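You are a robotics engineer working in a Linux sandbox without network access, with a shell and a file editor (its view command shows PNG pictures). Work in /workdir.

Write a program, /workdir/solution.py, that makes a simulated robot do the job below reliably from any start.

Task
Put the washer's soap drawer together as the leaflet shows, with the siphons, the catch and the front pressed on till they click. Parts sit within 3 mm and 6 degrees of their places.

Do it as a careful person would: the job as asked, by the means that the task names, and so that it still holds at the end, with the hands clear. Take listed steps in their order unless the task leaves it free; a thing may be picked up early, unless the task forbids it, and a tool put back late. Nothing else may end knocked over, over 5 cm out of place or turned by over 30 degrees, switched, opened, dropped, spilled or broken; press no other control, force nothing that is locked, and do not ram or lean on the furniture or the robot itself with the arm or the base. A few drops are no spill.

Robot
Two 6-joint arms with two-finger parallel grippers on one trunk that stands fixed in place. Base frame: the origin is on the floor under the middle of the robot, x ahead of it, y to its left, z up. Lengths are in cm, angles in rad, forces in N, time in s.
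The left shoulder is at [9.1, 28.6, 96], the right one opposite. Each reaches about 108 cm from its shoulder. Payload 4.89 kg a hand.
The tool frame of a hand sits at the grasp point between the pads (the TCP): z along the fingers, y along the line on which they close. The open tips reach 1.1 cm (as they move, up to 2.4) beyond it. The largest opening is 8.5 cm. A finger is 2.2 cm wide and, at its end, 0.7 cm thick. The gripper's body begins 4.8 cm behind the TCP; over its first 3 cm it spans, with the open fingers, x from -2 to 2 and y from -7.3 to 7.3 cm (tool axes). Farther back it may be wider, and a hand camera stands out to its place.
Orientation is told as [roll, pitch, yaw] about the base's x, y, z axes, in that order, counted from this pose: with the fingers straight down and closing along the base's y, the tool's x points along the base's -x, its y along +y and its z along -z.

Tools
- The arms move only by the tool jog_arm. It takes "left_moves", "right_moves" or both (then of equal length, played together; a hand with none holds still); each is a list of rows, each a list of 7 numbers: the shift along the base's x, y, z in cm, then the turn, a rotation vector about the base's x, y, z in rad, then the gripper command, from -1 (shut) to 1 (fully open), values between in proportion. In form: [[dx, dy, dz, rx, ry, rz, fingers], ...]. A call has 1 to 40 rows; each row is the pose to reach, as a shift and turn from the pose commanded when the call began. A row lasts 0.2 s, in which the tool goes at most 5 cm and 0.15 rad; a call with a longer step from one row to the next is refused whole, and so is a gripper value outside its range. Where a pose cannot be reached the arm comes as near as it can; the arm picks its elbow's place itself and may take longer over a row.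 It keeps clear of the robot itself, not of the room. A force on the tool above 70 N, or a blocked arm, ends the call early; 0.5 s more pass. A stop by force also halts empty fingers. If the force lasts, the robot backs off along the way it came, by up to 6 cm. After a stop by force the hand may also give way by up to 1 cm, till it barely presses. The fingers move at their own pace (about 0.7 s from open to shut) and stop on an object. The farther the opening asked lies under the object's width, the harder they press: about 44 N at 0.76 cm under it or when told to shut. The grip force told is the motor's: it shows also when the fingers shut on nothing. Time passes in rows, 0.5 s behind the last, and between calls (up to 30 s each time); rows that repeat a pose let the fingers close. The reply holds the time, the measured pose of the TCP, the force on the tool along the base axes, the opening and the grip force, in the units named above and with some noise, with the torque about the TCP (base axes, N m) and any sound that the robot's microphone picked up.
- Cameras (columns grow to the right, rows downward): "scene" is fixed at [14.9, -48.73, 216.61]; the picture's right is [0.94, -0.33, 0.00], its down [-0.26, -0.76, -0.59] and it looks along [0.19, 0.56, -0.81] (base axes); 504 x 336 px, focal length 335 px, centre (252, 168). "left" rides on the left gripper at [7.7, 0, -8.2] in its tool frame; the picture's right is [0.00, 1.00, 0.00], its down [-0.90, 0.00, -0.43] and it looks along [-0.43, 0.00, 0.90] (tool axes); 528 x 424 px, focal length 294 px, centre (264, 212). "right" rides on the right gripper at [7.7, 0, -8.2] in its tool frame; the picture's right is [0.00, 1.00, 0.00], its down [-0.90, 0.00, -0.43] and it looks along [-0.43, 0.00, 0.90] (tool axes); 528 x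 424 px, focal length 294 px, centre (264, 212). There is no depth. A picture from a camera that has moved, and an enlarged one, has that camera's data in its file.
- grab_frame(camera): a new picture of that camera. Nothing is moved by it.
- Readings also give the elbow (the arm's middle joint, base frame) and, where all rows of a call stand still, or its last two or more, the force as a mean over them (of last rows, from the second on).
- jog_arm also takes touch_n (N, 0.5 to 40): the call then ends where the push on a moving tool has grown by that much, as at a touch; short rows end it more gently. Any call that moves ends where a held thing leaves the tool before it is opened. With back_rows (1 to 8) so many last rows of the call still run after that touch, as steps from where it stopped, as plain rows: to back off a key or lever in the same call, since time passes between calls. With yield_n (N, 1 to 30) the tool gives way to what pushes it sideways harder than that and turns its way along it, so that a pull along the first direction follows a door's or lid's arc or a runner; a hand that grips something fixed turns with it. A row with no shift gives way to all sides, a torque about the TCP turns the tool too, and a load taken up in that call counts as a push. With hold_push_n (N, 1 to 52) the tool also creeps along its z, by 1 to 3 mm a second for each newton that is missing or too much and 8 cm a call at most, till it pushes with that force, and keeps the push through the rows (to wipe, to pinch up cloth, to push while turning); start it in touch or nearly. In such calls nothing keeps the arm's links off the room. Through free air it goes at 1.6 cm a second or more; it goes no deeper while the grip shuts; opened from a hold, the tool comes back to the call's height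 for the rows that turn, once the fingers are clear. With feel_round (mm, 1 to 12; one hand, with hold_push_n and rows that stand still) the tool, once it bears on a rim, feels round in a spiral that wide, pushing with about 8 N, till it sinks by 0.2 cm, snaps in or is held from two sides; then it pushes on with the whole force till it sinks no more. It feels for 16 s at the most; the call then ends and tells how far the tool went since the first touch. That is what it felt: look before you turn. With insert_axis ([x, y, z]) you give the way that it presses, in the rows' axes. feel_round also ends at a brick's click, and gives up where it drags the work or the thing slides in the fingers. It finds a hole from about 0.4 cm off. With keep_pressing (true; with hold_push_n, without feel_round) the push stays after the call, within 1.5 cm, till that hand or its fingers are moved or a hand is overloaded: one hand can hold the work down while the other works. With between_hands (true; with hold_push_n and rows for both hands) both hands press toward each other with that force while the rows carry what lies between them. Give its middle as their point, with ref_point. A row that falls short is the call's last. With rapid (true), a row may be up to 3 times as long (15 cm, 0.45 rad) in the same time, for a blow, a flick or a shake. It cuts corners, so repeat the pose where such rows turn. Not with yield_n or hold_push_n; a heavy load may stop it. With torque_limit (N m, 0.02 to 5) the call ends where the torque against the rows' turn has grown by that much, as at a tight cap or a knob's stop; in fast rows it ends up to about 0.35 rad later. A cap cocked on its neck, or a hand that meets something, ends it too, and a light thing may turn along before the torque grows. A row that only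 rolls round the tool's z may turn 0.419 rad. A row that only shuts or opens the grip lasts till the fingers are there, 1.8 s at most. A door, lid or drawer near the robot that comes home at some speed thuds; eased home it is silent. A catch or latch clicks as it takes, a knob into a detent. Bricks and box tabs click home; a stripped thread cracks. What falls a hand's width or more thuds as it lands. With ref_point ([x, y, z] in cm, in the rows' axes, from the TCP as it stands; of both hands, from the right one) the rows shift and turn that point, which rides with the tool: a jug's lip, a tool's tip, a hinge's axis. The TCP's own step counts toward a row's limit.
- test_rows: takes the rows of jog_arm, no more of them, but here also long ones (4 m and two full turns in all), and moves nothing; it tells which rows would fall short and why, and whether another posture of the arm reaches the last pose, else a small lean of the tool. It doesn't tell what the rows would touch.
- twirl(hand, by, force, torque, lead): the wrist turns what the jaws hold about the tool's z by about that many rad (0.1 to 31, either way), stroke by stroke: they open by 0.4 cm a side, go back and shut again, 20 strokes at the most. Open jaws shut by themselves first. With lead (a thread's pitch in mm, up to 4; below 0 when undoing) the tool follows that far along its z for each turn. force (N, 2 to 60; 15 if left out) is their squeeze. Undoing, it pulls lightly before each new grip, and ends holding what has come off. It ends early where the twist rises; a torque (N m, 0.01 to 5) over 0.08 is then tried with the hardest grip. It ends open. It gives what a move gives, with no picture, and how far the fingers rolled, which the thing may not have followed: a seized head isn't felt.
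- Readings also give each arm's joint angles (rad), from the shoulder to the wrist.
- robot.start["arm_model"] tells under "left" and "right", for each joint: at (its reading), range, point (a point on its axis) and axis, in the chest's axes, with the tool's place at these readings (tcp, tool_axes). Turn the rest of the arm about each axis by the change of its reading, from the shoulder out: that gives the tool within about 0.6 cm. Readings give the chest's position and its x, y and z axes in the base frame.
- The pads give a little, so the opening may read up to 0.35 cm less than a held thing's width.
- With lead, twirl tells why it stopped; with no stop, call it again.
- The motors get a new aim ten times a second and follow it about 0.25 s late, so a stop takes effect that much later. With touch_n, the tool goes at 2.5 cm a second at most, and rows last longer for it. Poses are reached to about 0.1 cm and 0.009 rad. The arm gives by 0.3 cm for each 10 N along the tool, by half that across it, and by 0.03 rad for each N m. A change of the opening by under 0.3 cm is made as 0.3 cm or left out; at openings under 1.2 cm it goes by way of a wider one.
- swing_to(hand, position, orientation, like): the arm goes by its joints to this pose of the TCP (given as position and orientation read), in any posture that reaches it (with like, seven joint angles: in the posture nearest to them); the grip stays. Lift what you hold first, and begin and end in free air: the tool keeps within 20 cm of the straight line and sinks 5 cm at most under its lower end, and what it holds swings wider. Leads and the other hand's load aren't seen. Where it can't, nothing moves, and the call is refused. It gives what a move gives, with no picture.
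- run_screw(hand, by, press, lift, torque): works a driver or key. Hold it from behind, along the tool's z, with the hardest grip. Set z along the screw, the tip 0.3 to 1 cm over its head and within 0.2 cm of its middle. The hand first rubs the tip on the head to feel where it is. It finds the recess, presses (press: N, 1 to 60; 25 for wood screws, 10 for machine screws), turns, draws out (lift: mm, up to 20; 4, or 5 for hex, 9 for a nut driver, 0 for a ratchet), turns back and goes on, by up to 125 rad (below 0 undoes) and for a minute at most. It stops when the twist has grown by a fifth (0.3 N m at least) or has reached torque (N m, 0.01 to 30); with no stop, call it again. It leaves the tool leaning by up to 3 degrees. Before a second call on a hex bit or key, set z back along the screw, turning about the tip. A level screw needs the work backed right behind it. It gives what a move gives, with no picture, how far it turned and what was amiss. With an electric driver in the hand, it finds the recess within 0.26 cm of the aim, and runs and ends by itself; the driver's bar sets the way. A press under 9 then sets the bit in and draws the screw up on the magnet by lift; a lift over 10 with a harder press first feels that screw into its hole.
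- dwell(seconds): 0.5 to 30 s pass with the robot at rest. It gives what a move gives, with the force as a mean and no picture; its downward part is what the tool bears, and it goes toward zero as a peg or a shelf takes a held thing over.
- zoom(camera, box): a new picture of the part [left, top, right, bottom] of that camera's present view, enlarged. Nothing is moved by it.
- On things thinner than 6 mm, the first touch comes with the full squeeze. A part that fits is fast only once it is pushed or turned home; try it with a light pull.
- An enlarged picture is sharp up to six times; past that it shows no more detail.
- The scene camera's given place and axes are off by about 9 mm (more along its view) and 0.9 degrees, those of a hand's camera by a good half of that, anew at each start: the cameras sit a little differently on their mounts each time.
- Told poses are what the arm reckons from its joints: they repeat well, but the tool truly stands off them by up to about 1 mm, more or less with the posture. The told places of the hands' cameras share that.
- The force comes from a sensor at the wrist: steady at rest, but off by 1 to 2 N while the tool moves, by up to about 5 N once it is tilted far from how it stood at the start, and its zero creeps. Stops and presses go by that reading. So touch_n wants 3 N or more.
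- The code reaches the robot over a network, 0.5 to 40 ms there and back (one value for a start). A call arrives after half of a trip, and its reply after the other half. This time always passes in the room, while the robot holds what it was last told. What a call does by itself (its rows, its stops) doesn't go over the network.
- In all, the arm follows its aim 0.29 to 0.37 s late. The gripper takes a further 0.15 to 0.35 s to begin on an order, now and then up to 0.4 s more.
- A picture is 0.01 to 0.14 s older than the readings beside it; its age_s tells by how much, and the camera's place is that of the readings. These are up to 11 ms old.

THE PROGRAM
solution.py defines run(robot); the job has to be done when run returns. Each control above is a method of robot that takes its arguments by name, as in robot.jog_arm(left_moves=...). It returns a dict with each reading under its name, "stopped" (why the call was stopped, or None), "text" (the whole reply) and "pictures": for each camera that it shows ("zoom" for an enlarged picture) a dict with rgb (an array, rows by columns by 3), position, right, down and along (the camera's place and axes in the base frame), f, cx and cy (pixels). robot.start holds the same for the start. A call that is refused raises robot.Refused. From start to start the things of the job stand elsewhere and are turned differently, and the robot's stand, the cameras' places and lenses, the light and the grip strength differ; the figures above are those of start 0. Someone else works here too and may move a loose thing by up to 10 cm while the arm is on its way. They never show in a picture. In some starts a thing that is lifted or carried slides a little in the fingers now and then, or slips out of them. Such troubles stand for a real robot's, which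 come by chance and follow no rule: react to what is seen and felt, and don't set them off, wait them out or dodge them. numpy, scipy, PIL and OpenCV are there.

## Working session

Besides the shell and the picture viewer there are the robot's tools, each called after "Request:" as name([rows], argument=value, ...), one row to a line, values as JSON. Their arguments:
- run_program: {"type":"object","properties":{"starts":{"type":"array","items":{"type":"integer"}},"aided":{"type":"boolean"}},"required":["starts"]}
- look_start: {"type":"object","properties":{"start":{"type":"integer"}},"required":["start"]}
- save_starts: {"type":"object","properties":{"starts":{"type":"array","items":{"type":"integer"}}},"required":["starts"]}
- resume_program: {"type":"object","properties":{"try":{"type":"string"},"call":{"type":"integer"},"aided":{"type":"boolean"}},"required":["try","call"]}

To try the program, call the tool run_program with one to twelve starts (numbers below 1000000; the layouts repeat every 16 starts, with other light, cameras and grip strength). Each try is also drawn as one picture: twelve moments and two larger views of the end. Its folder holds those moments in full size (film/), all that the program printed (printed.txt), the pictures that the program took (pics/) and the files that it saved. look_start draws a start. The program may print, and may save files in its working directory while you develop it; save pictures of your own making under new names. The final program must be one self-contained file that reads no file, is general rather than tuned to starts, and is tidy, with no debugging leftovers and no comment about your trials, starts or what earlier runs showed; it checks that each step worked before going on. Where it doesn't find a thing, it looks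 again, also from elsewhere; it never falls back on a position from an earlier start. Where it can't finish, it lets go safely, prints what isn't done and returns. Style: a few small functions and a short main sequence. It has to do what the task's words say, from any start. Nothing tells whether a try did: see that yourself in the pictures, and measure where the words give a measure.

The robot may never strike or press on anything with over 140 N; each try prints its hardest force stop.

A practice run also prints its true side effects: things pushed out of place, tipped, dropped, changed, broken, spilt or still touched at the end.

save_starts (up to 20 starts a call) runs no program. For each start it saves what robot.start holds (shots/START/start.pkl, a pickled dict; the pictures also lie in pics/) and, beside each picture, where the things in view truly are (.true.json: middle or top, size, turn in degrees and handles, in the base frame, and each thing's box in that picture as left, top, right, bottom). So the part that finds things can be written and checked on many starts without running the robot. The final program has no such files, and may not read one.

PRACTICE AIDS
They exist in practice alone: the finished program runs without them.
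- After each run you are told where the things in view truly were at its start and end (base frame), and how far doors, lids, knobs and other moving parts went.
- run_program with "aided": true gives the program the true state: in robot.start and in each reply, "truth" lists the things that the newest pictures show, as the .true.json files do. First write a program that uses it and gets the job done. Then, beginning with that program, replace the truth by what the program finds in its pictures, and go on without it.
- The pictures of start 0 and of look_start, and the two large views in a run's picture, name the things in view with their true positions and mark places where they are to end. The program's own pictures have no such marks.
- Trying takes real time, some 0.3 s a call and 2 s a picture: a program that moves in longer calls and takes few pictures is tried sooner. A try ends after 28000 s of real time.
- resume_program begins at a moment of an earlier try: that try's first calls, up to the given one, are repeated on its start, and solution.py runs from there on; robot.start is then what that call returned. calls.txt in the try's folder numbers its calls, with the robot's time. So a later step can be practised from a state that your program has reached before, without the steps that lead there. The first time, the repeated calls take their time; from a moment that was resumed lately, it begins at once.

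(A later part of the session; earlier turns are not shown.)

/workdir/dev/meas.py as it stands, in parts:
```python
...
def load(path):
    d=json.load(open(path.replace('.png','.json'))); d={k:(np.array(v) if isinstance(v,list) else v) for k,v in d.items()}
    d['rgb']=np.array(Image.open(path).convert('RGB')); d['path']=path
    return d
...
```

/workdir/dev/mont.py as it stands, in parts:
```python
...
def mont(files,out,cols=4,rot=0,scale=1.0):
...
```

Request:
run_program(starts=[4,10,12], aided=true)

```text
start 4: the program ran to its end; ended at 94 s after 97 calls; force stops 0; side effects: none; picture: runs/008_start4/film.png
truly, at the start (base frame, cm): dispenser drawer tub middle [74.1, -8.4, 76.5], turned -87.0 degrees; orange gate middle [73.5, 25.7, 77.3], turned -77.0 degrees; teal baffle middle [75.7, 15.9, 77.3], turned -77.0 degrees; softener grille middle [64.3, -42.3, 75.7], turned -97.0 degrees; blue siphon middle [62.3, 23.1, 77.1], turned -77.0 degrees; green siphon middle [64.5, 13.4, 77.1], turned -77.0 degrees; release catch middle [63.0, -52.5, 75.2], turned -97.0 degrees; drawer front middle [73.6, -48.5, 77.8], turned 173.0 degrees; drawer front tray middle [68.7, -47.9, 74.7], turned -97.0 degrees; siphon tray middle [68.7, 19.5, 74.9], turned -77.0 degrees
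truly, at the end (base frame, cm): dispenser drawer tub middle [74.1, -8.4, 76.5], turned -87.0 degrees; orange gate middle [73.5, 25.7, 77.3], turned -77.0 degrees; teal baffle middle [75.7, 15.9, 77.3], turned -77.0 degrees; softener grille middle [64.3, -42.3, 75.7], turned -97.0 degrees; blue siphon middle [62.3, 23.1, 77.1], turned -77.0 degrees; green siphon middle [64.5, 13.4, 77.1], turned -77.0 degrees; release catch middle [63.0, -52.5, 75.2], turned -97.0 degrees; drawer front middle [73.6, -48.5, 77.8], turned 173.0 degrees; siphon tray middle [68.7, 19.5, 74.9], turned -77.0 degrees; drawer front tray middle [68.7, -47.9, 74.7], turned -97.0 degrees; drawer leaflet middle [100.9, -12.9, 87.3], turned -104.0 degrees
right 0 [-0.01 -0.04  0.02] [-0.01 -0.05 -0.  ] [-0.002 -0.     0.002] [0.2, 0.0, 0.7]
right 1 [ 0.   -0.03 -0.  ] [-0.01 -0.01  0.02] [0.003 0.004 0.001] [0.2, 0.1, 1.1]
right 2 [-0.07  0.   -0.03] [-0.02 -0.05 -0.03] [ 0.002 -0.003 -0.   ] [0.2, 0.1, 0.0]
right 3 [-0.03 -0.    0.01] [ 0.01 -0.02  0.  ] [-0.    -0.002 -0.004] [0.3, -0.9, 1.4]
right 4 [-0.06  0.01 -0.02] [-0.05 -0.01  0.  ] [-0.001 -0.003  0.005] [0.2, 1.4, -1.1]
right 5 [-0.03 -0.08  0.03] [-0.02 -0.07 -0.01] [-0.001 -0.001 -0.001] [0.6, 0.8, 0.6]
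right 6 [-0.02 -0.04 -0.05] [-0.03 -0.02 -0.05] [ 0.     0.    -0.001] [-0.1, 0.9, 0.8]
right 7 [-0.02 -0.05  0.02] [-0.02 -0.06  0.02] [-0.     0.006 -0.002] [0.4, 0.6, -0.3]
right 8 [ 0.   -0.01  0.01] [-0.01  0.    0.01] [ 0.002 -0.002  0.002] [1.0, 0.1, 0.5]
right 9 [ 0.01 -0.   -0.04] [ 0.02 -0.01 -0.04] [-0.002 -0.002 -0.001] [0.1, 0.1, 0.1]
right 10 [-0.03 -0.03  0.02] [-0.04 -0.04  0.01] [ 0.002 -0.002 -0.002] [-0.6, 0.3, 0.6]
right 11 [-0.02 -0.07  0.01] [-0.02  0.    0.  ] [0.    0.002 0.002] [0.8, -1.0, 0.8]
0.5 6.44 43.6
0 4.24 45.1
-0.4 2.52 46.3
-0.7 1.32 47.6
-1 0.0 48.9
left 0 [ 0.   -0.02  0.01] [ 0.02 -0.02 -0.02] [0. 0. 0.] [0.5, 0.2, 0.6]
left 1 [-0.01  0.02  0.03] [-0.02  0.03 -0.03] [-0.002 -0.001 -0.001] [0.8, 0.4, -0.7]
left 2 [-0.01  0.   -0.09] [-0.03  0.04 -0.02] [-0.002  0.001  0.   ] [-1.0, -0.2, 0.6]
left 3 [2.64 5.25 1.42] [2.61 5.26 1.46] [-0.285  0.136  0.03 ] [0.3, 0.3, 0.3]
left 4 [ 0.01 -0.03  0.02] [0.05 0.   0.03] [ 0.002 -0.    -0.003] [-1.1, -0.9, -0.3]
left 5 [-0.03 -0.01 -0.01] [-0.05 -0.02 -0.02] [-0.001 -0.001 -0.   ] [-0.1, 0.2, 0.2]
left 6 [ 0.02  0.03 -0.05] [ 0.01  0.04 -0.03] [-0.004 -0.007  0.001] [0.5, -0.4, 0.2]
left 7 [0.01 0.01 0.03] [-0.   -0.01  0.04] [ 0.    -0.005  0.   ] [0.2, 0.1, 0.0]
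left 8 [ 0.05 -0.02  0.09] [ 0.02 -0.02  0.04] [ 0.003  0.002 -0.   ] [0.6, 0.2, 0.6]
left 9 [ 0.03 -0.06  0.  ] [ 0.02 -0.04 -0.02] [ 0.003  0.003 -0.004] [-0.4, -0.3, 0.1]
left 10 [-0.01 -0.02  0.03] [ 0.04 -0.03 -0.03] [ 0.002  0.002 -0.005] [-0.2, -0.1, 0.3]
left 11 [ 0.02 -0.01  0.  ] [ 0.01 -0.03 -0.01] [-0.001  0.003 -0.002] [-0.1, -0.8, 0.1]

start 10: the program ran to its end; ended at 95 s after 97 calls; force stops 0; side effects: none; picture: runs/008_start10/film.png
truly, at the start (base frame, cm): dispenser drawer tub middle [74.0, 1.6, 76.5], turned -103.0 degrees; orange gate middle [73.0, 40.3, 77.3], turned -116.0 degrees; teal baffle middle [68.6, 31.3, 77.3], turned -116.0 degrees; softener grille middle [64.7, -23.3, 75.7], turned -99.0 degrees; blue siphon middle [62.7, 45.4, 77.1], turned -116.0 degrees; green siphon middle [58.2, 36.4, 77.1], turned -116.0 degrees; release catch middle [63.0, -33.4, 75.2], turned -99.0 degrees; drawer front middle [73.7, -29.8, 77.8], turned 171.0 degrees; siphon tray middle [65.4, 38.5, 74.9], turned -116.0 degrees; drawer front tray middle [68.8, -29.0, 74.7], turned -99.0 degrees
truly, at the end (base frame, cm): dispenser drawer tub middle [74.0, 1.6, 76.5], turned -103.0 degrees; orange gate middle [73.0, 40.3, 77.3], turned -116.0 degrees; teal baffle middle [68.6, 31.3, 77.3], turned -116.0 degrees; softener grille middle [64.7, -23.3, 75.7], turned -99.0 degrees; green siphon middle [58.2, 36.4, 77.1], turned -116.0 degrees; release catch middle [63.0, -33.4, 75.2], turned -99.0 degrees; drawer front middle [73.7, -29.8, 77.8], turned 171.0 degrees; drawer front tray middle [68.8, -29.0, 74.7], turned -99.0 degrees; siphon tray middle [65.4, 38.5, 74.9], turned -116.0 degrees; drawer leaflet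 middle [100.7, 1.0, 87.3], turned -79.0 degrees
right 0 [ 0.01 -0.02 -0.01] [ 0.01 -0.04 -0.03] [0. 0. 0.] [0.1, 0.7, -0.1]
right 1 [-0.05 -0.1   0.02] [-0.04 -0.08  0.01] [0.002 0.002 0.003] [1.0, 1.6, -1.6]
right 2 [-0.05  0.04 -0.04] [-0.01 -0.03 -0.03] [ 0.002 -0.001  0.002] [-1.4, -0.3, 0.7]
right 3 [ 0.01 -0.05 -0.01] [ 0.02 -0.05 -0.01] [-0.004 -0.004 -0.002] [-0.8, 1.8, -0.8]
right 4 [ 0.   -0.03 -0.03] [-0.01 -0.05 -0.04] [ 0.004 -0.002  0.005] [-0.2, 0.6, 0.0]
right 5 [ 0.02 -0.02 -0.06] [ 0.02 -0.01 -0.06] [ 0.003 -0.003 -0.002] [0.4, 0.7, -0.5]
right 6 [ 0.01 -0.09 -0.04] [-0.01 -0.08 -0.04] [ 0.002  0.001 -0.004] [0.4, 0.6, 0.6]
right 7 [ 0.01 -0.03 -0.03] [ 0.01 -0.03 -0.02] [-0.001  0.003 -0.002] [1.4, 0.7, -0.3]
right 8 [-0.03 -0.03 -0.02] [ 0.   -0.04 -0.04] [0.004 0.    0.   ] [0.8, -0.3, -0.5]
right 9 [ 0.01 -0.   -0.02] [ 0.01 -0.01 -0.03] [0.    0.    0.001] [-0.1, 0.1, -0.4]
right 10 [0. 0. 0.] [-0.01 -0.02 -0.02] [-0.     0.002  0.002] [-0.1, 0.9, -0.3]
right 11 [-0.05  0.   -0.01] [ 0.02  0.   -0.03] [ 0.001 -0.001  0.002] [0.9, 0.7, -0.8]
0.5 6.45 43.1
0 4.25 44.4
-0.4 2.53 45.7
-0.7 1.32 47.0
-1 0.0 48.3
left 0 [ 0.04 -0.01 -0.04] [ 0.03 -0.01 -0.01] [0. 0. 0.] [0.2, -0.2, -0.3]
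left 1 [-0.05 -0.01  0.03] [-0.03 -0.01  0.02] [-0.002 -0.001 -0.001] [0.7, -0.5, 0.8]
left 2 [-0.03 -0.01 -0.03] [ 0.    0.04 -0.01] [-0.004  0.    -0.001] [-0.6, -0.1, -0.5]
left 3 [ 0.02 -0.02  0.04] [ 0.02 -0.01  0.02] [-0.002 -0.005 -0.   ] [0.4, -0.1, 0.1]
left 4 [0.02 0.02 0.07] [0.03 0.01 0.05] [-0.005 -0.     0.002] [-0.2, -0.2, -0.1]
left 5 [-0.02 -0.02  0.01] [-0.02 -0.01  0.02] [-0.006  0.003  0.001] [-0.3, -0.2, -0.3]
left 6 [ 0.04 -0.02  0.  ] [ 0.03 -0.02  0.01] [0.002 0.002 0.003] [-0.7, -0.3, 0.0]
left 7 [ 0.06 -0.01 -0.02] [ 0.05  0.   -0.02] [0.004 0.004 0.002] [0.1, -0.1, 0.0]
left 8 [ 0.03 -0.03  0.02] [ 0.02 -0.02  0.03] [-0.005  0.     0.   ] [0.5, 0.0, 0.0]
left 9 [-0.02  0.   -0.05] [-0.03 -0.01 -0.02] [-0.003 -0.003  0.001] [-0.3, 0.3, -0.1]
left 10 [ 0.02 -0.   -0.05] [ 0.02 -0.01 -0.03] [ 0.002 -0.002  0.003] [-0.4, -0.3, -0.5]
left 11 [-0.   -0.02  0.05] [-0.01 -0.05  0.04] [-0.002  0.004  0.   ] [0.0, -0.7, -0.2]

start 12: the program ran to its end; ended at 95 s after 97 calls; force stops 0; side effects: none; picture: runs/008_start12/film.png
truly, at the start (base frame, cm): dispenser drawer tub middle [75.2, -6.8, 76.5], turned -101.0 degrees; orange gate middle [80.8, 34.2, 77.3], turned -100.0 degrees; teal baffle middle [79.0, 24.3, 77.3], turned -100.0 degrees; softener grille middle [68.6, -37.5, 75.7], turned -73.0 degrees; blue siphon middle [69.4, 36.2, 77.1], turned -100.0 degrees; green siphon middle [67.7, 26.4, 77.1], turned -100.0 degrees; release catch middle [71.6, -47.3, 75.2], turned -73.0 degrees; drawer front middle [79.6, -39.4, 77.8], turned -163.0 degrees; drawer front tray middle [74.9, -40.8, 74.7], turned -73.0 degrees; siphon tray middle [74.0, 30.3, 74.9], turned -100.0 degrees
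truly, at the end (base frame, cm): dispenser drawer tub middle [75.2, -6.8, 76.5], turned -101.0 degrees; softener grille middle [68.6, -37.5, 75.7], turned -73.0 degrees; release catch middle [71.6, -47.3, 75.2], turned -73.0 degrees; drawer front middle [79.6, -39.4, 77.8], turned -163.0 degrees; drawer front tray middle [74.9, -40.8, 74.7], turned -73.0 degrees; siphon tray middle [74.0, 30.3, 74.9], turned -100.0 degrees
right 0 [ 0.   -0.08  0.03] [ 0.   -0.07 -0.01] [ 0.002 -0.002  0.   ] [-0.2, 0.4, 0.1]
right 1 [ 0.08 -0.06  0.01] [-0.02 -0.05  0.02] [-0.002 -0.001  0.001] [-0.7, -0.5, -0.6]
right 2 [-0.05  0.02 -0.01] [-0.01 -0.01  0.  ] [ 0.002 -0.001 -0.   ] [0.3, 0.9, 0.2]
right 3 [-0.02  0.02  0.  ] [-0.03  0.03 -0.01] [ 0.    -0.     0.002] [-1.1, 0.3, 0.0]
right 4 [-0.01  0.01 -0.04] [-0.02  0.   -0.04] [ 0.004  0.002 -0.001] [0.5, 0.2, -0.2]
right 5 [0.01 0.   0.03] [0.03 0.   0.02] [ 0.003  0.    -0.001] [-0.3, 0.7, 0.0]
right 6 [0.02 0.01 0.01] [ 0.01 -0.    0.03] [ 0.     0.002 -0.004] [-0.7, 0.7, -0.1]
right 7 [-0.    0.01 -0.02] [-0.   -0.   -0.02] [ 0.     0.001 -0.   ] [0.1, -0.4, -0.6]
right 8 [ 0.04 -0.04 -0.  ] [ 0.04 -0.04 -0.  ] [-0.002  0.002 -0.002] [0.2, 0.0, 0.2]
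right 9 [ 0.01 -0.01  0.02] [ 0.   -0.    0.04] [-0.002  0.005  0.001] [0.0, 0.1, -0.7]
right 10 [-0.01  0.03 -0.05] [-0.02  0.01 -0.04] [0.004 0.002 0.004] [-0.1, 0.0, -0.3]
right 11 [ 0.04 -0.04 -0.04] [ 0.03 -0.03 -0.06] [-0.003  0.002  0.002] [-0.7, 0.6, -0.6]
0.5 6.4 44.1
0 4.2 45.3
-0.4 2.52 46.6
-0.7 1.32 47.8
-1 0.0 49.3
left 0 [-0.02 -0.02 -0.03] [-0.02  0.   -0.02] [0. 0. 0.] [0.3, -0.2, 0.5]
left 1 [-0.1   0.05  0.06] [-0.07  0.06  0.05] [ 0.004  0.002 -0.   ] [0.5, 0.4, 1.7]
left 2 [-0.06  0.02  0.02] [-0.06  0.04 -0.02] [-0.002 -0.003 -0.002] [-0.3, 0.0, 0.5]
left 3 [2.31 4.77 1.27] [2.31 4.75 1.28] [-0.253  0.12   0.025] [0.7, -0.2, 0.6]
left 4 [0.01 0.01 0.  ] [ 0.   -0.04  0.  ] [ 0.002 -0.004 -0.003] [-0.6, -0.5, 0.2]
left 5 [-0.06 -0.06  0.04] [-0.07 -0.03  0.02] [-0.003  0.     0.001] [0.2, 0.5, 0.4]
left 6 [-0.03 -0.02  0.  ] [-0.04 -0.03  0.01] [-0.002  0.004 -0.002] [-0.3, -0.2, 0.3]
left 7 [-0.04 -0.05  0.02] [-0.05 -0.03  0.02] [-0.003 -0.003  0.   ] [0.2, 0.3, 1.1]
left 8 [ 0.02 -0.02  0.04] [ 0.02 -0.02  0.04] [ 0.003 -0.    -0.004] [0.3, -0.3, 0.4]
left 9 [-0.06 -0.07  0.04] [-0.06 -0.06  0.03] [ 0.005  0.002 -0.004] [0.2, 0.0, 0.7]
left 10 [-0.03 -0.05  0.02] [-0.03 -0.04  0.  ] [ 0.003  0.004 -0.004] [0.4, 0.3, 0.4]
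left 11 [-0.    0.03  0.03] [-0.01 -0.    0.02] [-0.001 -0.001 -0.002] [-0.1, 0.1, 0.2]
```

```bash
cd /workdir; cat > dev/look.py <<'EOF'
import pickle,numpy as np,sys
from scipy.spatial.transform import Rotation as R
sys.path.insert(0,'/workdir/dev'); from mont import mont
log=pickle.load(open('/workdir/runs/008_start10/log.pkl','rb'))
for h in ('right','left'):
    o=[]
    for side,tag,p,d in log:
        if side!=h: continue
        T=R.from_euler('xyz',d[h+'_orientation']).as_matrix()@np.diag([-1,1,-1.])
        o.append(np.r_[T.T@(p['position']-d[h+'_position']),(T.T@p['along'])*100])
        if tag!='finger': print(tag,o[-1].round(2))
ims=[p['rgb'] for side,tag,p,d in log if tag in('finger','open') and side=='right']
mont(ims,'/tmp/m.png',4,0,0.85)
EOF
python3 dev/look.py
```

```text
tub [ 7.630e+00 -5.000e-02 -8.110e+00 -4.298e+01 -1.500e-01  9.029e+01]
tub [ 7.670e+00 -1.000e-02 -8.130e+00 -4.304e+01 -3.900e-01  9.027e+01]
tub [ 7.630e+00 -4.000e-02 -8.110e+00 -4.292e+01 -2.100e-01  9.033e+01]
tub [ 7.650e+00 -3.000e-02 -8.120e+00 -4.302e+01 -2.000e-01  9.027e+01]
tub [  7.64   0.    -8.08 -42.88  -0.23  90.35]
tub [ 7.690e+00 -6.000e-02 -8.150e+00 -4.278e+01 -1.500e-01  9.038e+01]
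tub [ 7.730e+00 -3.000e-02 -8.110e+00 -4.288e+01  2.000e-02  9.034e+01]
tub [ 7.720e+00  1.000e-02 -8.110e+00 -4.297e+01  1.300e-01  9.030e+01]
tub [ 7.650e+00 -4.000e-02 -8.130e+00 -4.293e+01 -2.900e-01  9.032e+01]
tub [ 7.650e+00 -3.000e-02 -8.140e+00 -4.308e+01 -1.800e-01  9.025e+01]
tub [ 7.640e+00  4.000e-02 -8.090e+00 -4.323e+01 -1.000e-01  9.017e+01]
tub [ 7.650e+00  7.000e-02 -8.150e+00 -4.319e+01 -1.100e-01  9.019e+01]
open [ 7.650e+00 -3.000e-02 -8.130e+00 -4.300e+01 -2.000e-01  9.028e+01]
open [ 7.650e+00 -3.000e-02 -8.130e+00 -4.300e+01 -2.000e-01  9.028e+01]
open [ 7.650e+00 -3.000e-02 -8.130e+00 -4.300e+01 -2.000e-01  9.028e+01]
open [ 7.650e+00 -3.000e-02 -8.130e+00 -4.300e+01 -2.000e-01  9.028e+01]
open [ 7.650e+00 -3.000e-02 -8.130e+00 -4.300e+01 -2.000e-01  9.028e+01]
tub [ 7.770e+00  3.000e-02 -8.200e+00 -4.299e+01 -2.400e-01  9.029e+01]
tub [ 7.730e+00  4.000e-02 -8.150e+00 -4.302e+01 -2.100e-01  9.027e+01]
tub [ 7.780e+00  4.000e-02 -8.190e+00 -4.296e+01 -2.100e-01  9.031e+01]
tub [ 7.790e+00  3.000e-02 -8.180e+00 -4.312e+01 -1.900e-01  9.022e+01]
tub [ 7.740e+00  2.000e-02 -8.200e+00 -4.283e+01 -1.500e-01  9.036e+01]
tub [ 7.750e+00 -3.000e-02 -8.200e+00 -4.304e+01 -2.400e-01  9.026e+01]
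tub [ 7.750e+00 -7.000e-02 -8.190e+00 -4.329e+01 -1.500e-01  9.014e+01]
tub [  7.66  -0.1   -8.19 -43.23   0.12  90.17]
tub [ 7.750e+00  4.000e-02 -8.160e+00 -4.300e+01 -2.700e-01  9.028e+01]
tub [ 7.730e+00  5.000e-02 -8.180e+00 -4.295e+01 -5.000e-02  9.031e+01]
tub [ 7.640e+00  7.000e-02 -8.190e+00 -4.281e+01  5.000e-02  9.037e+01]
tub [ 7.630e+00  5.000e-02 -8.180e+00 -4.290e+01  0.000e+00  9.033e+01]
```

View /tmp/m.png

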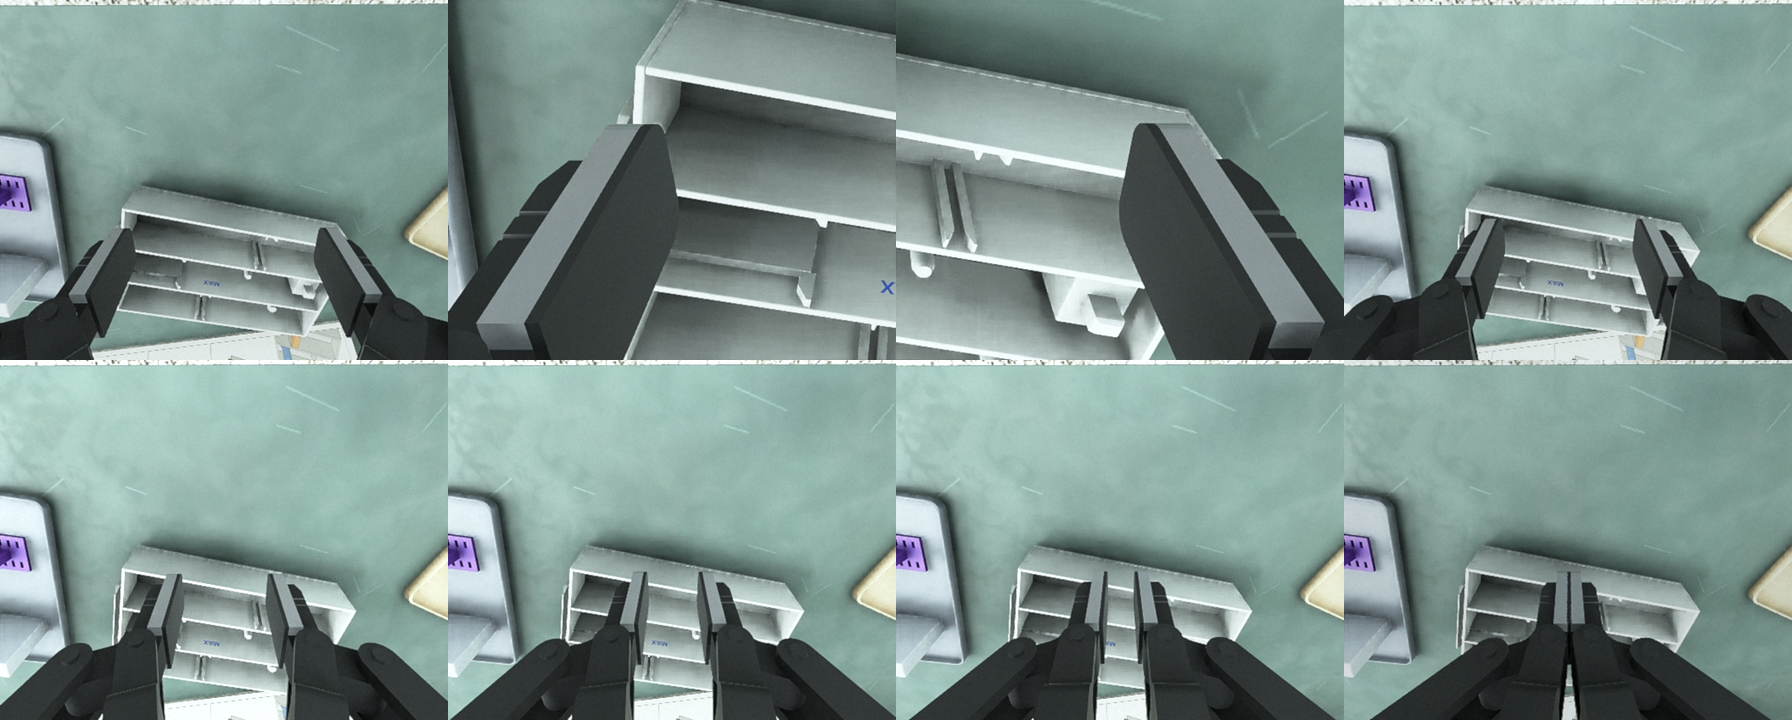

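```bash
cd /workdir; ls; ls dev runs; cat dev/a_geom.py
```

```text
dev
pics
runs
shots
solution.py
start0
dev:
a_geom.py
base.py
cal005.pkl
fitdims.py
look.py
m1.py
m2.py
m3.py
m4.py
m5.py
m6.py
m7.py
meas.py
mont.py

runs:
002_start1
003_start1
004_start1
005_start1
006_start0
006_start17
006_start2
006_start3
006_start4
006_start5
006_start6
006_start7
007_start10
007_start11
007_start12
007_start13
007_start14
007_start15
007_start8
007_start9
008_start10
008_start12
008_start4
"""Puts a washer's soap drawer together as its leaflet shows.

Every thing is known by its shape and colour. The hand cameras find it, and the edges of
its shape are fitted to enlarged pictures: on the table, in the fingers and in the tub.
Lengths are in cm, angles in rad; a pose is a 4 x 4 matrix.
"""
from collections import namedtuple
from functools import lru_cache
from itertools import product

import cv2
import numpy as np
from scipy.spatial import ConvexHull
from scipy.spatial.transform import Rotation

X, Y, Z = np.eye(3)


class Trouble(Exception):
    """A step did not work; the text says why."""


# ---------------------------------------------------------------- poses and shapes

def pose(position=(0, 0, 0), turn=(0, 0, 0)):
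    """A pose from a position and a rotation vector or matrix."""
    result = np.eye(4)
    result[:3, 3] = position
    result[:3, :3] = turn if np.ndim(turn) == 2 else Rotation.from_rotvec(turn).as_matrix()
    return result


def place(frame, points):
    return np.asarray(points, float) @ frame[:3, :3].T + frame[:3, 3]


def turn_of(frame):
    return Rotation.from_matrix(frame[:3, :3]).as_rotvec()


def yaw_of(frame):
    return np.arctan2(frame[1, 0], frame[0, 0])


def unit(vectors):
    return vectors / np.maximum(norm(vectors, axis=-1, keepdims=True), 1e-9)


def dot(a, b):
    return (a * b).sum(-1)


def gap(a, b):
    """Distance and angle between two poses."""
    return norm(a[:3, 3] - b[:3, 3]), norm(turn_of(inv(a) @ b))


def box(xs, ys, zs, rounding=0.0):
    spans = [(min(s) + rounding, max(s) - rounding) for s in (xs, ys, zs)]
    return np.array(list(product(*spans))), rounding


def prism(outline, ys):
    return np.array([(x, y, z) for x, z in outline for y in ys], float), 0.0


def lathe(profile, x=0.0, y=0.0):
    ring = np.exp(2j * np.pi * np.arange(32) / 32)
    return np.array([(x + r * p.real, y + r * p.imag, z) for r, z in profile for p in ring]), 0.0


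class Shape:
    """A union of convex blocks, each given as its corners and the radius of its edges."""

    def __init__(self, blocks, spacing=0.12):
        self.blocks = blocks
        self.corners = np.vstack([c + r * np.sign(c - c.mean(0)) for c, r in blocks])
        self.middle = (self.corners.min(0) + self.corners.max(0)) / 2
        self.faces, samples = [], []
        for corners, rounding in blocks:
            hull = ConvexHull(corners)
            faces = hull.equations
            self.faces.append(np.unique(faces.round(5), axis=0) - [0, 0, 0, 0.55 * rounding])
            for (i, k), j in np.ndenumerate(hull.neighbors):
                if j > i and faces[i, :3] @ faces[j, :3] < 0.9999:
                    a, b = corners[np.delete(hull.simplices[i], k)]
                    count = max(1, int(norm(b - a) / spacing))
                    rest = np.r_[unit(b - a), faces[i, :3], faces[j, :3], rounding]
                    samples += [np.r_[a + (b - a) * (n + 0.5) / count, rest] for n in range(count)]
        self.samples = np.array(samples)

    def holds(self, points, margin=0.0):
        """Which points lie inside the shape, or within a margin of it."""
        return np.any([(points @ f[:, :3].T + f[:, 3]).max(1) < margin for f in self.faces], 0)

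    def hides(self, eye, points, beyond=1.0, margin=0.0):
        """Which lines of sight, drawn out to `beyond` times their length, meet the shape."""
        hidden = np.zeros(len(points), bool)
        for f in self.faces:
            slope = (points - eye) @ f[:, :3].T + 1e-12
            at = (margin - f[:, :3] @ eye - f[:, 3]) / slope
            enter = np.where(slope < 0, at, 0).max(1)
            hidden |= enter < np.where(slope > 0, at, beyond).min(1).clip(max=beyond)
        return hidden

    def edges(self, eye):
        """Edge points seen from an eye: place, direction, the normal of the face that they
        bound (of two, the upper one) and whether they lie on the outline."""
        point, along, one, other, rounding = np.split(self.samples, [3, 6, 9, 12], axis=1)
        sight = point - eye
        sees_one, sees_other = dot(one, sight) < 0, dot(other, sight) < 0
        contour = (sees_one != sees_other)[:, None]
        crease = sees_one & sees_other & (dot(one, other) < 0.8) & (rounding[:, 0] < 0.07)
        between = unit(one + other)
        across = unit(np.cross(along, sight))
        outward = np.where(contour, across * np.sign(dot(across, between))[:, None], between)
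        point = point + outward * rounding
        keep = contour[:, 0] | crease
        keep[keep] = ~self.hides(eye, (point + 0.03 * outward)[keep])
        seam = self.holds(point + 0.08 * (one - other)) | self.holds(point + 0.08 * (other - one))
        keep &= ~(seam & crease)
        outline = ~self.hides(eye, (point + 0.05 * outward)[keep], beyond=4.0)
        return Edges(point[keep], along[keep], outward[keep], one[keep], other[keep], outline)
```

```bash
cd /workdir; cat dev/base.py; cat dev/mont.py; cat solution.py | tail -60
```

```text
import numpy as np, cv2, pickle, os, sys
from scipy.spatial.transform import Rotation as Rot
DOWN = np.diag([-1.0, 1.0, -1.0])
def rpy(r,p,y): return Rot.from_euler('xyz',[r,p,y]).as_matrix()
class Arm:
    def __init__(s, robot, side):
        s.robot, s.side = robot, side
        st = robot.start
        s.p = np.array(st[side+'_position'], float)
        s.R = rpy(*st[side+'_orientation'])
        s.g = 1.0
        s.last = st
    def rows(s, p, R, g, step=4.0, turn=0.13, n=None):
        d = np.array(p, float)-s.p
        rv = Rot.from_matrix(R@s.R.T).as_rotvec()
        n = n or max(1,int(np.ceil(max(np.linalg.norm(d)/step, np.linalg.norm(rv)/turn))))
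        return [[*map(float,d*k/n), *map(float,rv*k/n), float(g)] for k in range(1,n+1)]
    def move(s, p=None, R=None, g=None, step=4.0, turn=0.13, **kw):
        p = s.p if p is None else np.array(p,float); R = s.R if R is None else R; g = s.g if g is None else g
        rows = s.rows(p,R,g,step,turn)
        r = s.robot.jog_arm(**{s.side+'_moves':rows}, **kw)
        s.p, s.R, s.g, s.last = p, R, g, r
        if r['stopped']:
            s.p = np.array(r[s.side+'_position'],float); s.R = rpy(*r[s.side+'_orientation'])
        return r
    def look_at(s, target, dist, yaw=0, pitch=0, roll=0):
        R = rpy(roll,pitch,0); R = rpy(0,0,yaw)@R
        T = R@DOWN
        along = T@np.array([-0.43,0,0.903])
        cam = np.array(target)-dist*along
        return s.move(cam - T@np.array([7.7,0,-8.2]), R)
def truth(r,name):
    for t in r['truth']:
        if t['name']==name: return t
def proj(pic,P):
    d=np.array(P)-pic['position']; z=d@pic['along']
    return np.array([pic['cx']+pic['f']*(d@pic['right'])/z, pic['cy']+pic['f']*(d@pic['down'])/z])
def zoom_at(robot,cam,c,k):
    w,h=528/k,424/k
    x0=min(max(c[0]-w/2,0),528-w); y0=min(max(c[1]-h/2,0),424-h)
    return robot.zoom(camera=cam,box=[float(x0),float(y0),float(x0+w),float(y0+h)])
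import sys
from PIL import Image, ImageDraw
def mont(files,out,cols=4,rot=0,scale=1.0):
    ims=[Image.open(f).convert('RGB') if isinstance(f,str) else Image.fromarray(f) for f in files]
    if rot: ims=[i.rotate(rot,expand=True) for i in ims]
    if scale!=1: ims=[i.resize((int(i.width*scale),int(i.height*scale)),Image.LANCZOS) for i in ims]
    w=max(i.width for i in ims); h=max(i.height for i in ims)
    rows=(len(ims)+cols-1)//cols
    W=Image.new('RGB',(w*cols,h*rows))
    for k,i in enumerate(ims):
        W.paste(i,(w*(k%cols),h*(k//cols)))
        if isinstance(files[k],str): ImageDraw.Draw(W).text((w*(k%cols)+3,h*(k//cols)+3),'/'.join(files[k].split('/')[-3::2]),fill=(255,0,255))
    W.save(out)
if __name__=='__main__':
    mont(sys.argv[5:],sys.argv[1],int(sys.argv[2]),int(sys.argv[3]),float(sys.argv[4]))
        st = robot.start
        s.p = np.array(st[side+'_position'], float)
        s.R = rpy(*st[side+'_orientation'])
        s.g = 1.0
        s.last = st
    def rows(s, p, R, g, step=4.0, turn=0.13, n=None):
        d = np.array(p, float)-s.p
        rv = Rot.from_matrix(R@s.R.T).as_rotvec()
        n = n or max(1,int(np.ceil(max(np.linalg.norm(d)/step, np.linalg.norm(rv)/turn))))
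        return [[*map(float,d*k/n), *map(float,rv*k/n), float(g)] for k in range(1,n+1)]
    def move(s, p=None, R=None, g=None, step=4.0, turn=0.13, **kw):
        p = s.p if p is None else np.array(p,float); R = s.R if R is None else R; g = s.g if g is None else g
        rows = s.rows(p,R,g,step,turn)
        r = s.robot.jog_arm(**{s.side+'_moves':rows}, **kw)
        s.p, s.R, s.g, s.last = p, R, g, r
        if r['stopped']:
            s.p = np.array(r[s.side+'_position'],float); s.R = rpy(*r[s.side+'_orientation'])
        return r
    def look_at(s, target, dist, yaw=0, pitch=0, roll=0):
        R = rpy(roll,pitch,0); R = rpy(0,0,yaw)@R
        T = R@DOWN
        along = T@np.array([-0.43,0,0.903])
        cam = np.array(target)-dist*along
        return s.move(cam - T@np.array([7.7,0,-8.2]), R)
def truth(r,name):
    for t in r['truth']:
        if t['name']==name: return t
def proj(pic,P):
    d=np.array(P)-pic['position']; z=d@pic['along']
    return np.array([pic['cx']+pic['f']*(d@pic['right'])/z, pic['cy']+pic['f']*(d@pic['down'])/z])
def zoom_at(robot,cam,c,k):
    w,h=528/k,424/k
    x0=min(max(c[0]-w/2,0),528-w); y0=min(max(c[1]-h/2,0),424-h)
    return robot.zoom(camera=cam,box=[float(x0),float(y0),float(x0+w),float(y0+h)])
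def run(robot):
    L, Rt = Arm(robot,'left'), Arm(robot,'right')
    T={t['name']:t for t in robot.start['truth']}
    c=np.array(T['dispenser drawer tub']['centre'])+[0,0,1]
    log=[]
    def shot(A,tag,box=None):
        r=robot.zoom(camera=A.side,box=box) if box else robot.grab_frame(camera=A.side)
        p=list(r['pictures'].values())[0]; log.append((A.side,tag,p,{k:v for k,v in A.last.items() if k not in('pictures','truth','text')}))
        return r
    for A,B,s in ((Rt,L,1),(L,Rt,-1)):
        B.move([55,s*45,108],np.eye(3)); A.move([60,0,105],np.eye(3))
        for k,(yaw,pitch,roll,dist) in enumerate([(0,0,0,38),(0,-.4,0,32),(0,.2,0,30),(0,0,.4,30),(0,0,-.4,30),(s*.8,0,0,30),(s*1.57,0,0,30),(s*2.2,0.2,0,30),(0,0,0,28),(-s*.8,0,0,30),(-s*1.57,0,0,30),(-s*2.2,0.2,0,30)]):
            A.look_at(c,dist,yaw,pitch,roll)
            e0=np.array(A.last[A.side+'_position'])-A.p
            A.move(); r=A.last; e1=np.array(r[A.side+'_position'])-A.p
            er=Rot.from_matrix(rpy(*r[A.side+'_orientation'])@A.R.T).as_rotvec()
            print(A.side,k,e0.round(2),e1.round(2),er.round(3),r[A.side+'_ft_force'])
            if abs(e1).max()>.3: A.p=np.array(r[A.side+'_position']); A.R=rpy(*r[A.side+'_orientation'])
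            shot(A,'tub',[88,70,440,353])
        A.look_at(c+[-12,0,0],24,0,0,0); A.move()
        shot(A,'finger'); shot(A,'finger',[70,220,246,361]); shot(A,'finger',[282,220,458,361])
        if s==1:
            for g in (.5,0,-.4,-.7,-1):
                r=A.move(g=g); print(g,r['right_grip_width'],r['time']); shot(A,'open')
            A.move(g=1)
    pickle.dump(log,open('log.pkl','wb'))
```

View /workdir/start0/pics/000_scene.png

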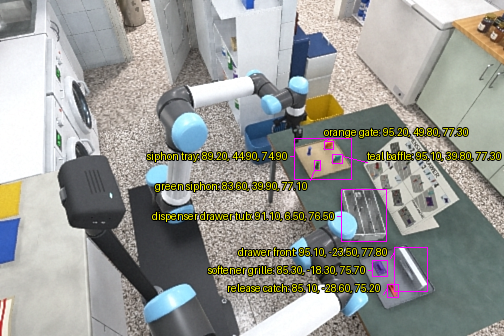

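```bash
cd /workdir; ls runs/006_start2 runs/006_start2/pics; python3 dev/mont.py /tmp/m.png 4 0 0.75 runs/006_start2/pics/00[3-9]*.png runs/006_start2/pics/01*.png; cat dev/meas.py | head -120
```

```text
runs/006_start2:
calls.txt
film
film.png
pics
printed.txt
solution.py
truth.pkl

runs/006_start2/pics:
000_left.json
000_left.png
000_right.json
000_right.png
000_scene.json
000_scene.png
003_left.json
003_left.png
004_right.json
004_right.png
005_zoom.json
005_zoom.png
006_zoom.json
006_zoom.png
007_zoom.json
007_zoom.png
008_zoom.json
008_zoom.png
009_zoom.json
009_zoom.png
010_zoom.json
010_zoom.png
011_zoom.json
011_zoom.png
012_zoom.json
012_zoom.png
013_zoom.json
013_zoom.png
import numpy as np, cv2, json, glob
from scipy.spatial.transform import Rotation as Rot
from scipy.optimize import least_squares
from PIL import Image
def load(path):
    d=json.load(open(path.replace('.png','.json'))); d={k:(np.array(v) if isinstance(v,list) else v) for k,v in d.items()}
    d['rgb']=np.array(Image.open(path).convert('RGB')); d['path']=path
    return d
def camRC(p,cal):
    R=np.array([p['right'],p['down'],p['along']]).T
    u,_,vt=np.linalg.svd(R); R=u@vt
    return R@Rot.from_rotvec(cal[3:6]).as_matrix(), p['position']+R@cal[:3]
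def proj(p,cal,X):
    R,C=camRC(p,cal); q=(X-C)@R
    xy=q[...,:2]/q[...,2:]
    if len(cal)>6: xy=xy*(1+cal[6]+cal[7]*(xy**2).sum(-1,keepdims=True))
    return xy*p['f']+[p['cx']-.5,p['cy']-.5]
def ray(p,cal,uv):
    R,C=camRC(p,cal); xy=(np.array(uv,float)-[p['cx']-.5,p['cy']-.5])/p['f']
    if len(cal)>6:
        x0=xy.copy()
        for _ in range(5): xy=x0/(1+cal[6]+cal[7]*(xy**2).sum())
    d=R@[xy[0],xy[1],1]; return C,d/np.linalg.norm(d)
def T(pose,X): return X@Rot.from_rotvec(pose[3:6]).as_matrix().T+pose[:3]
```

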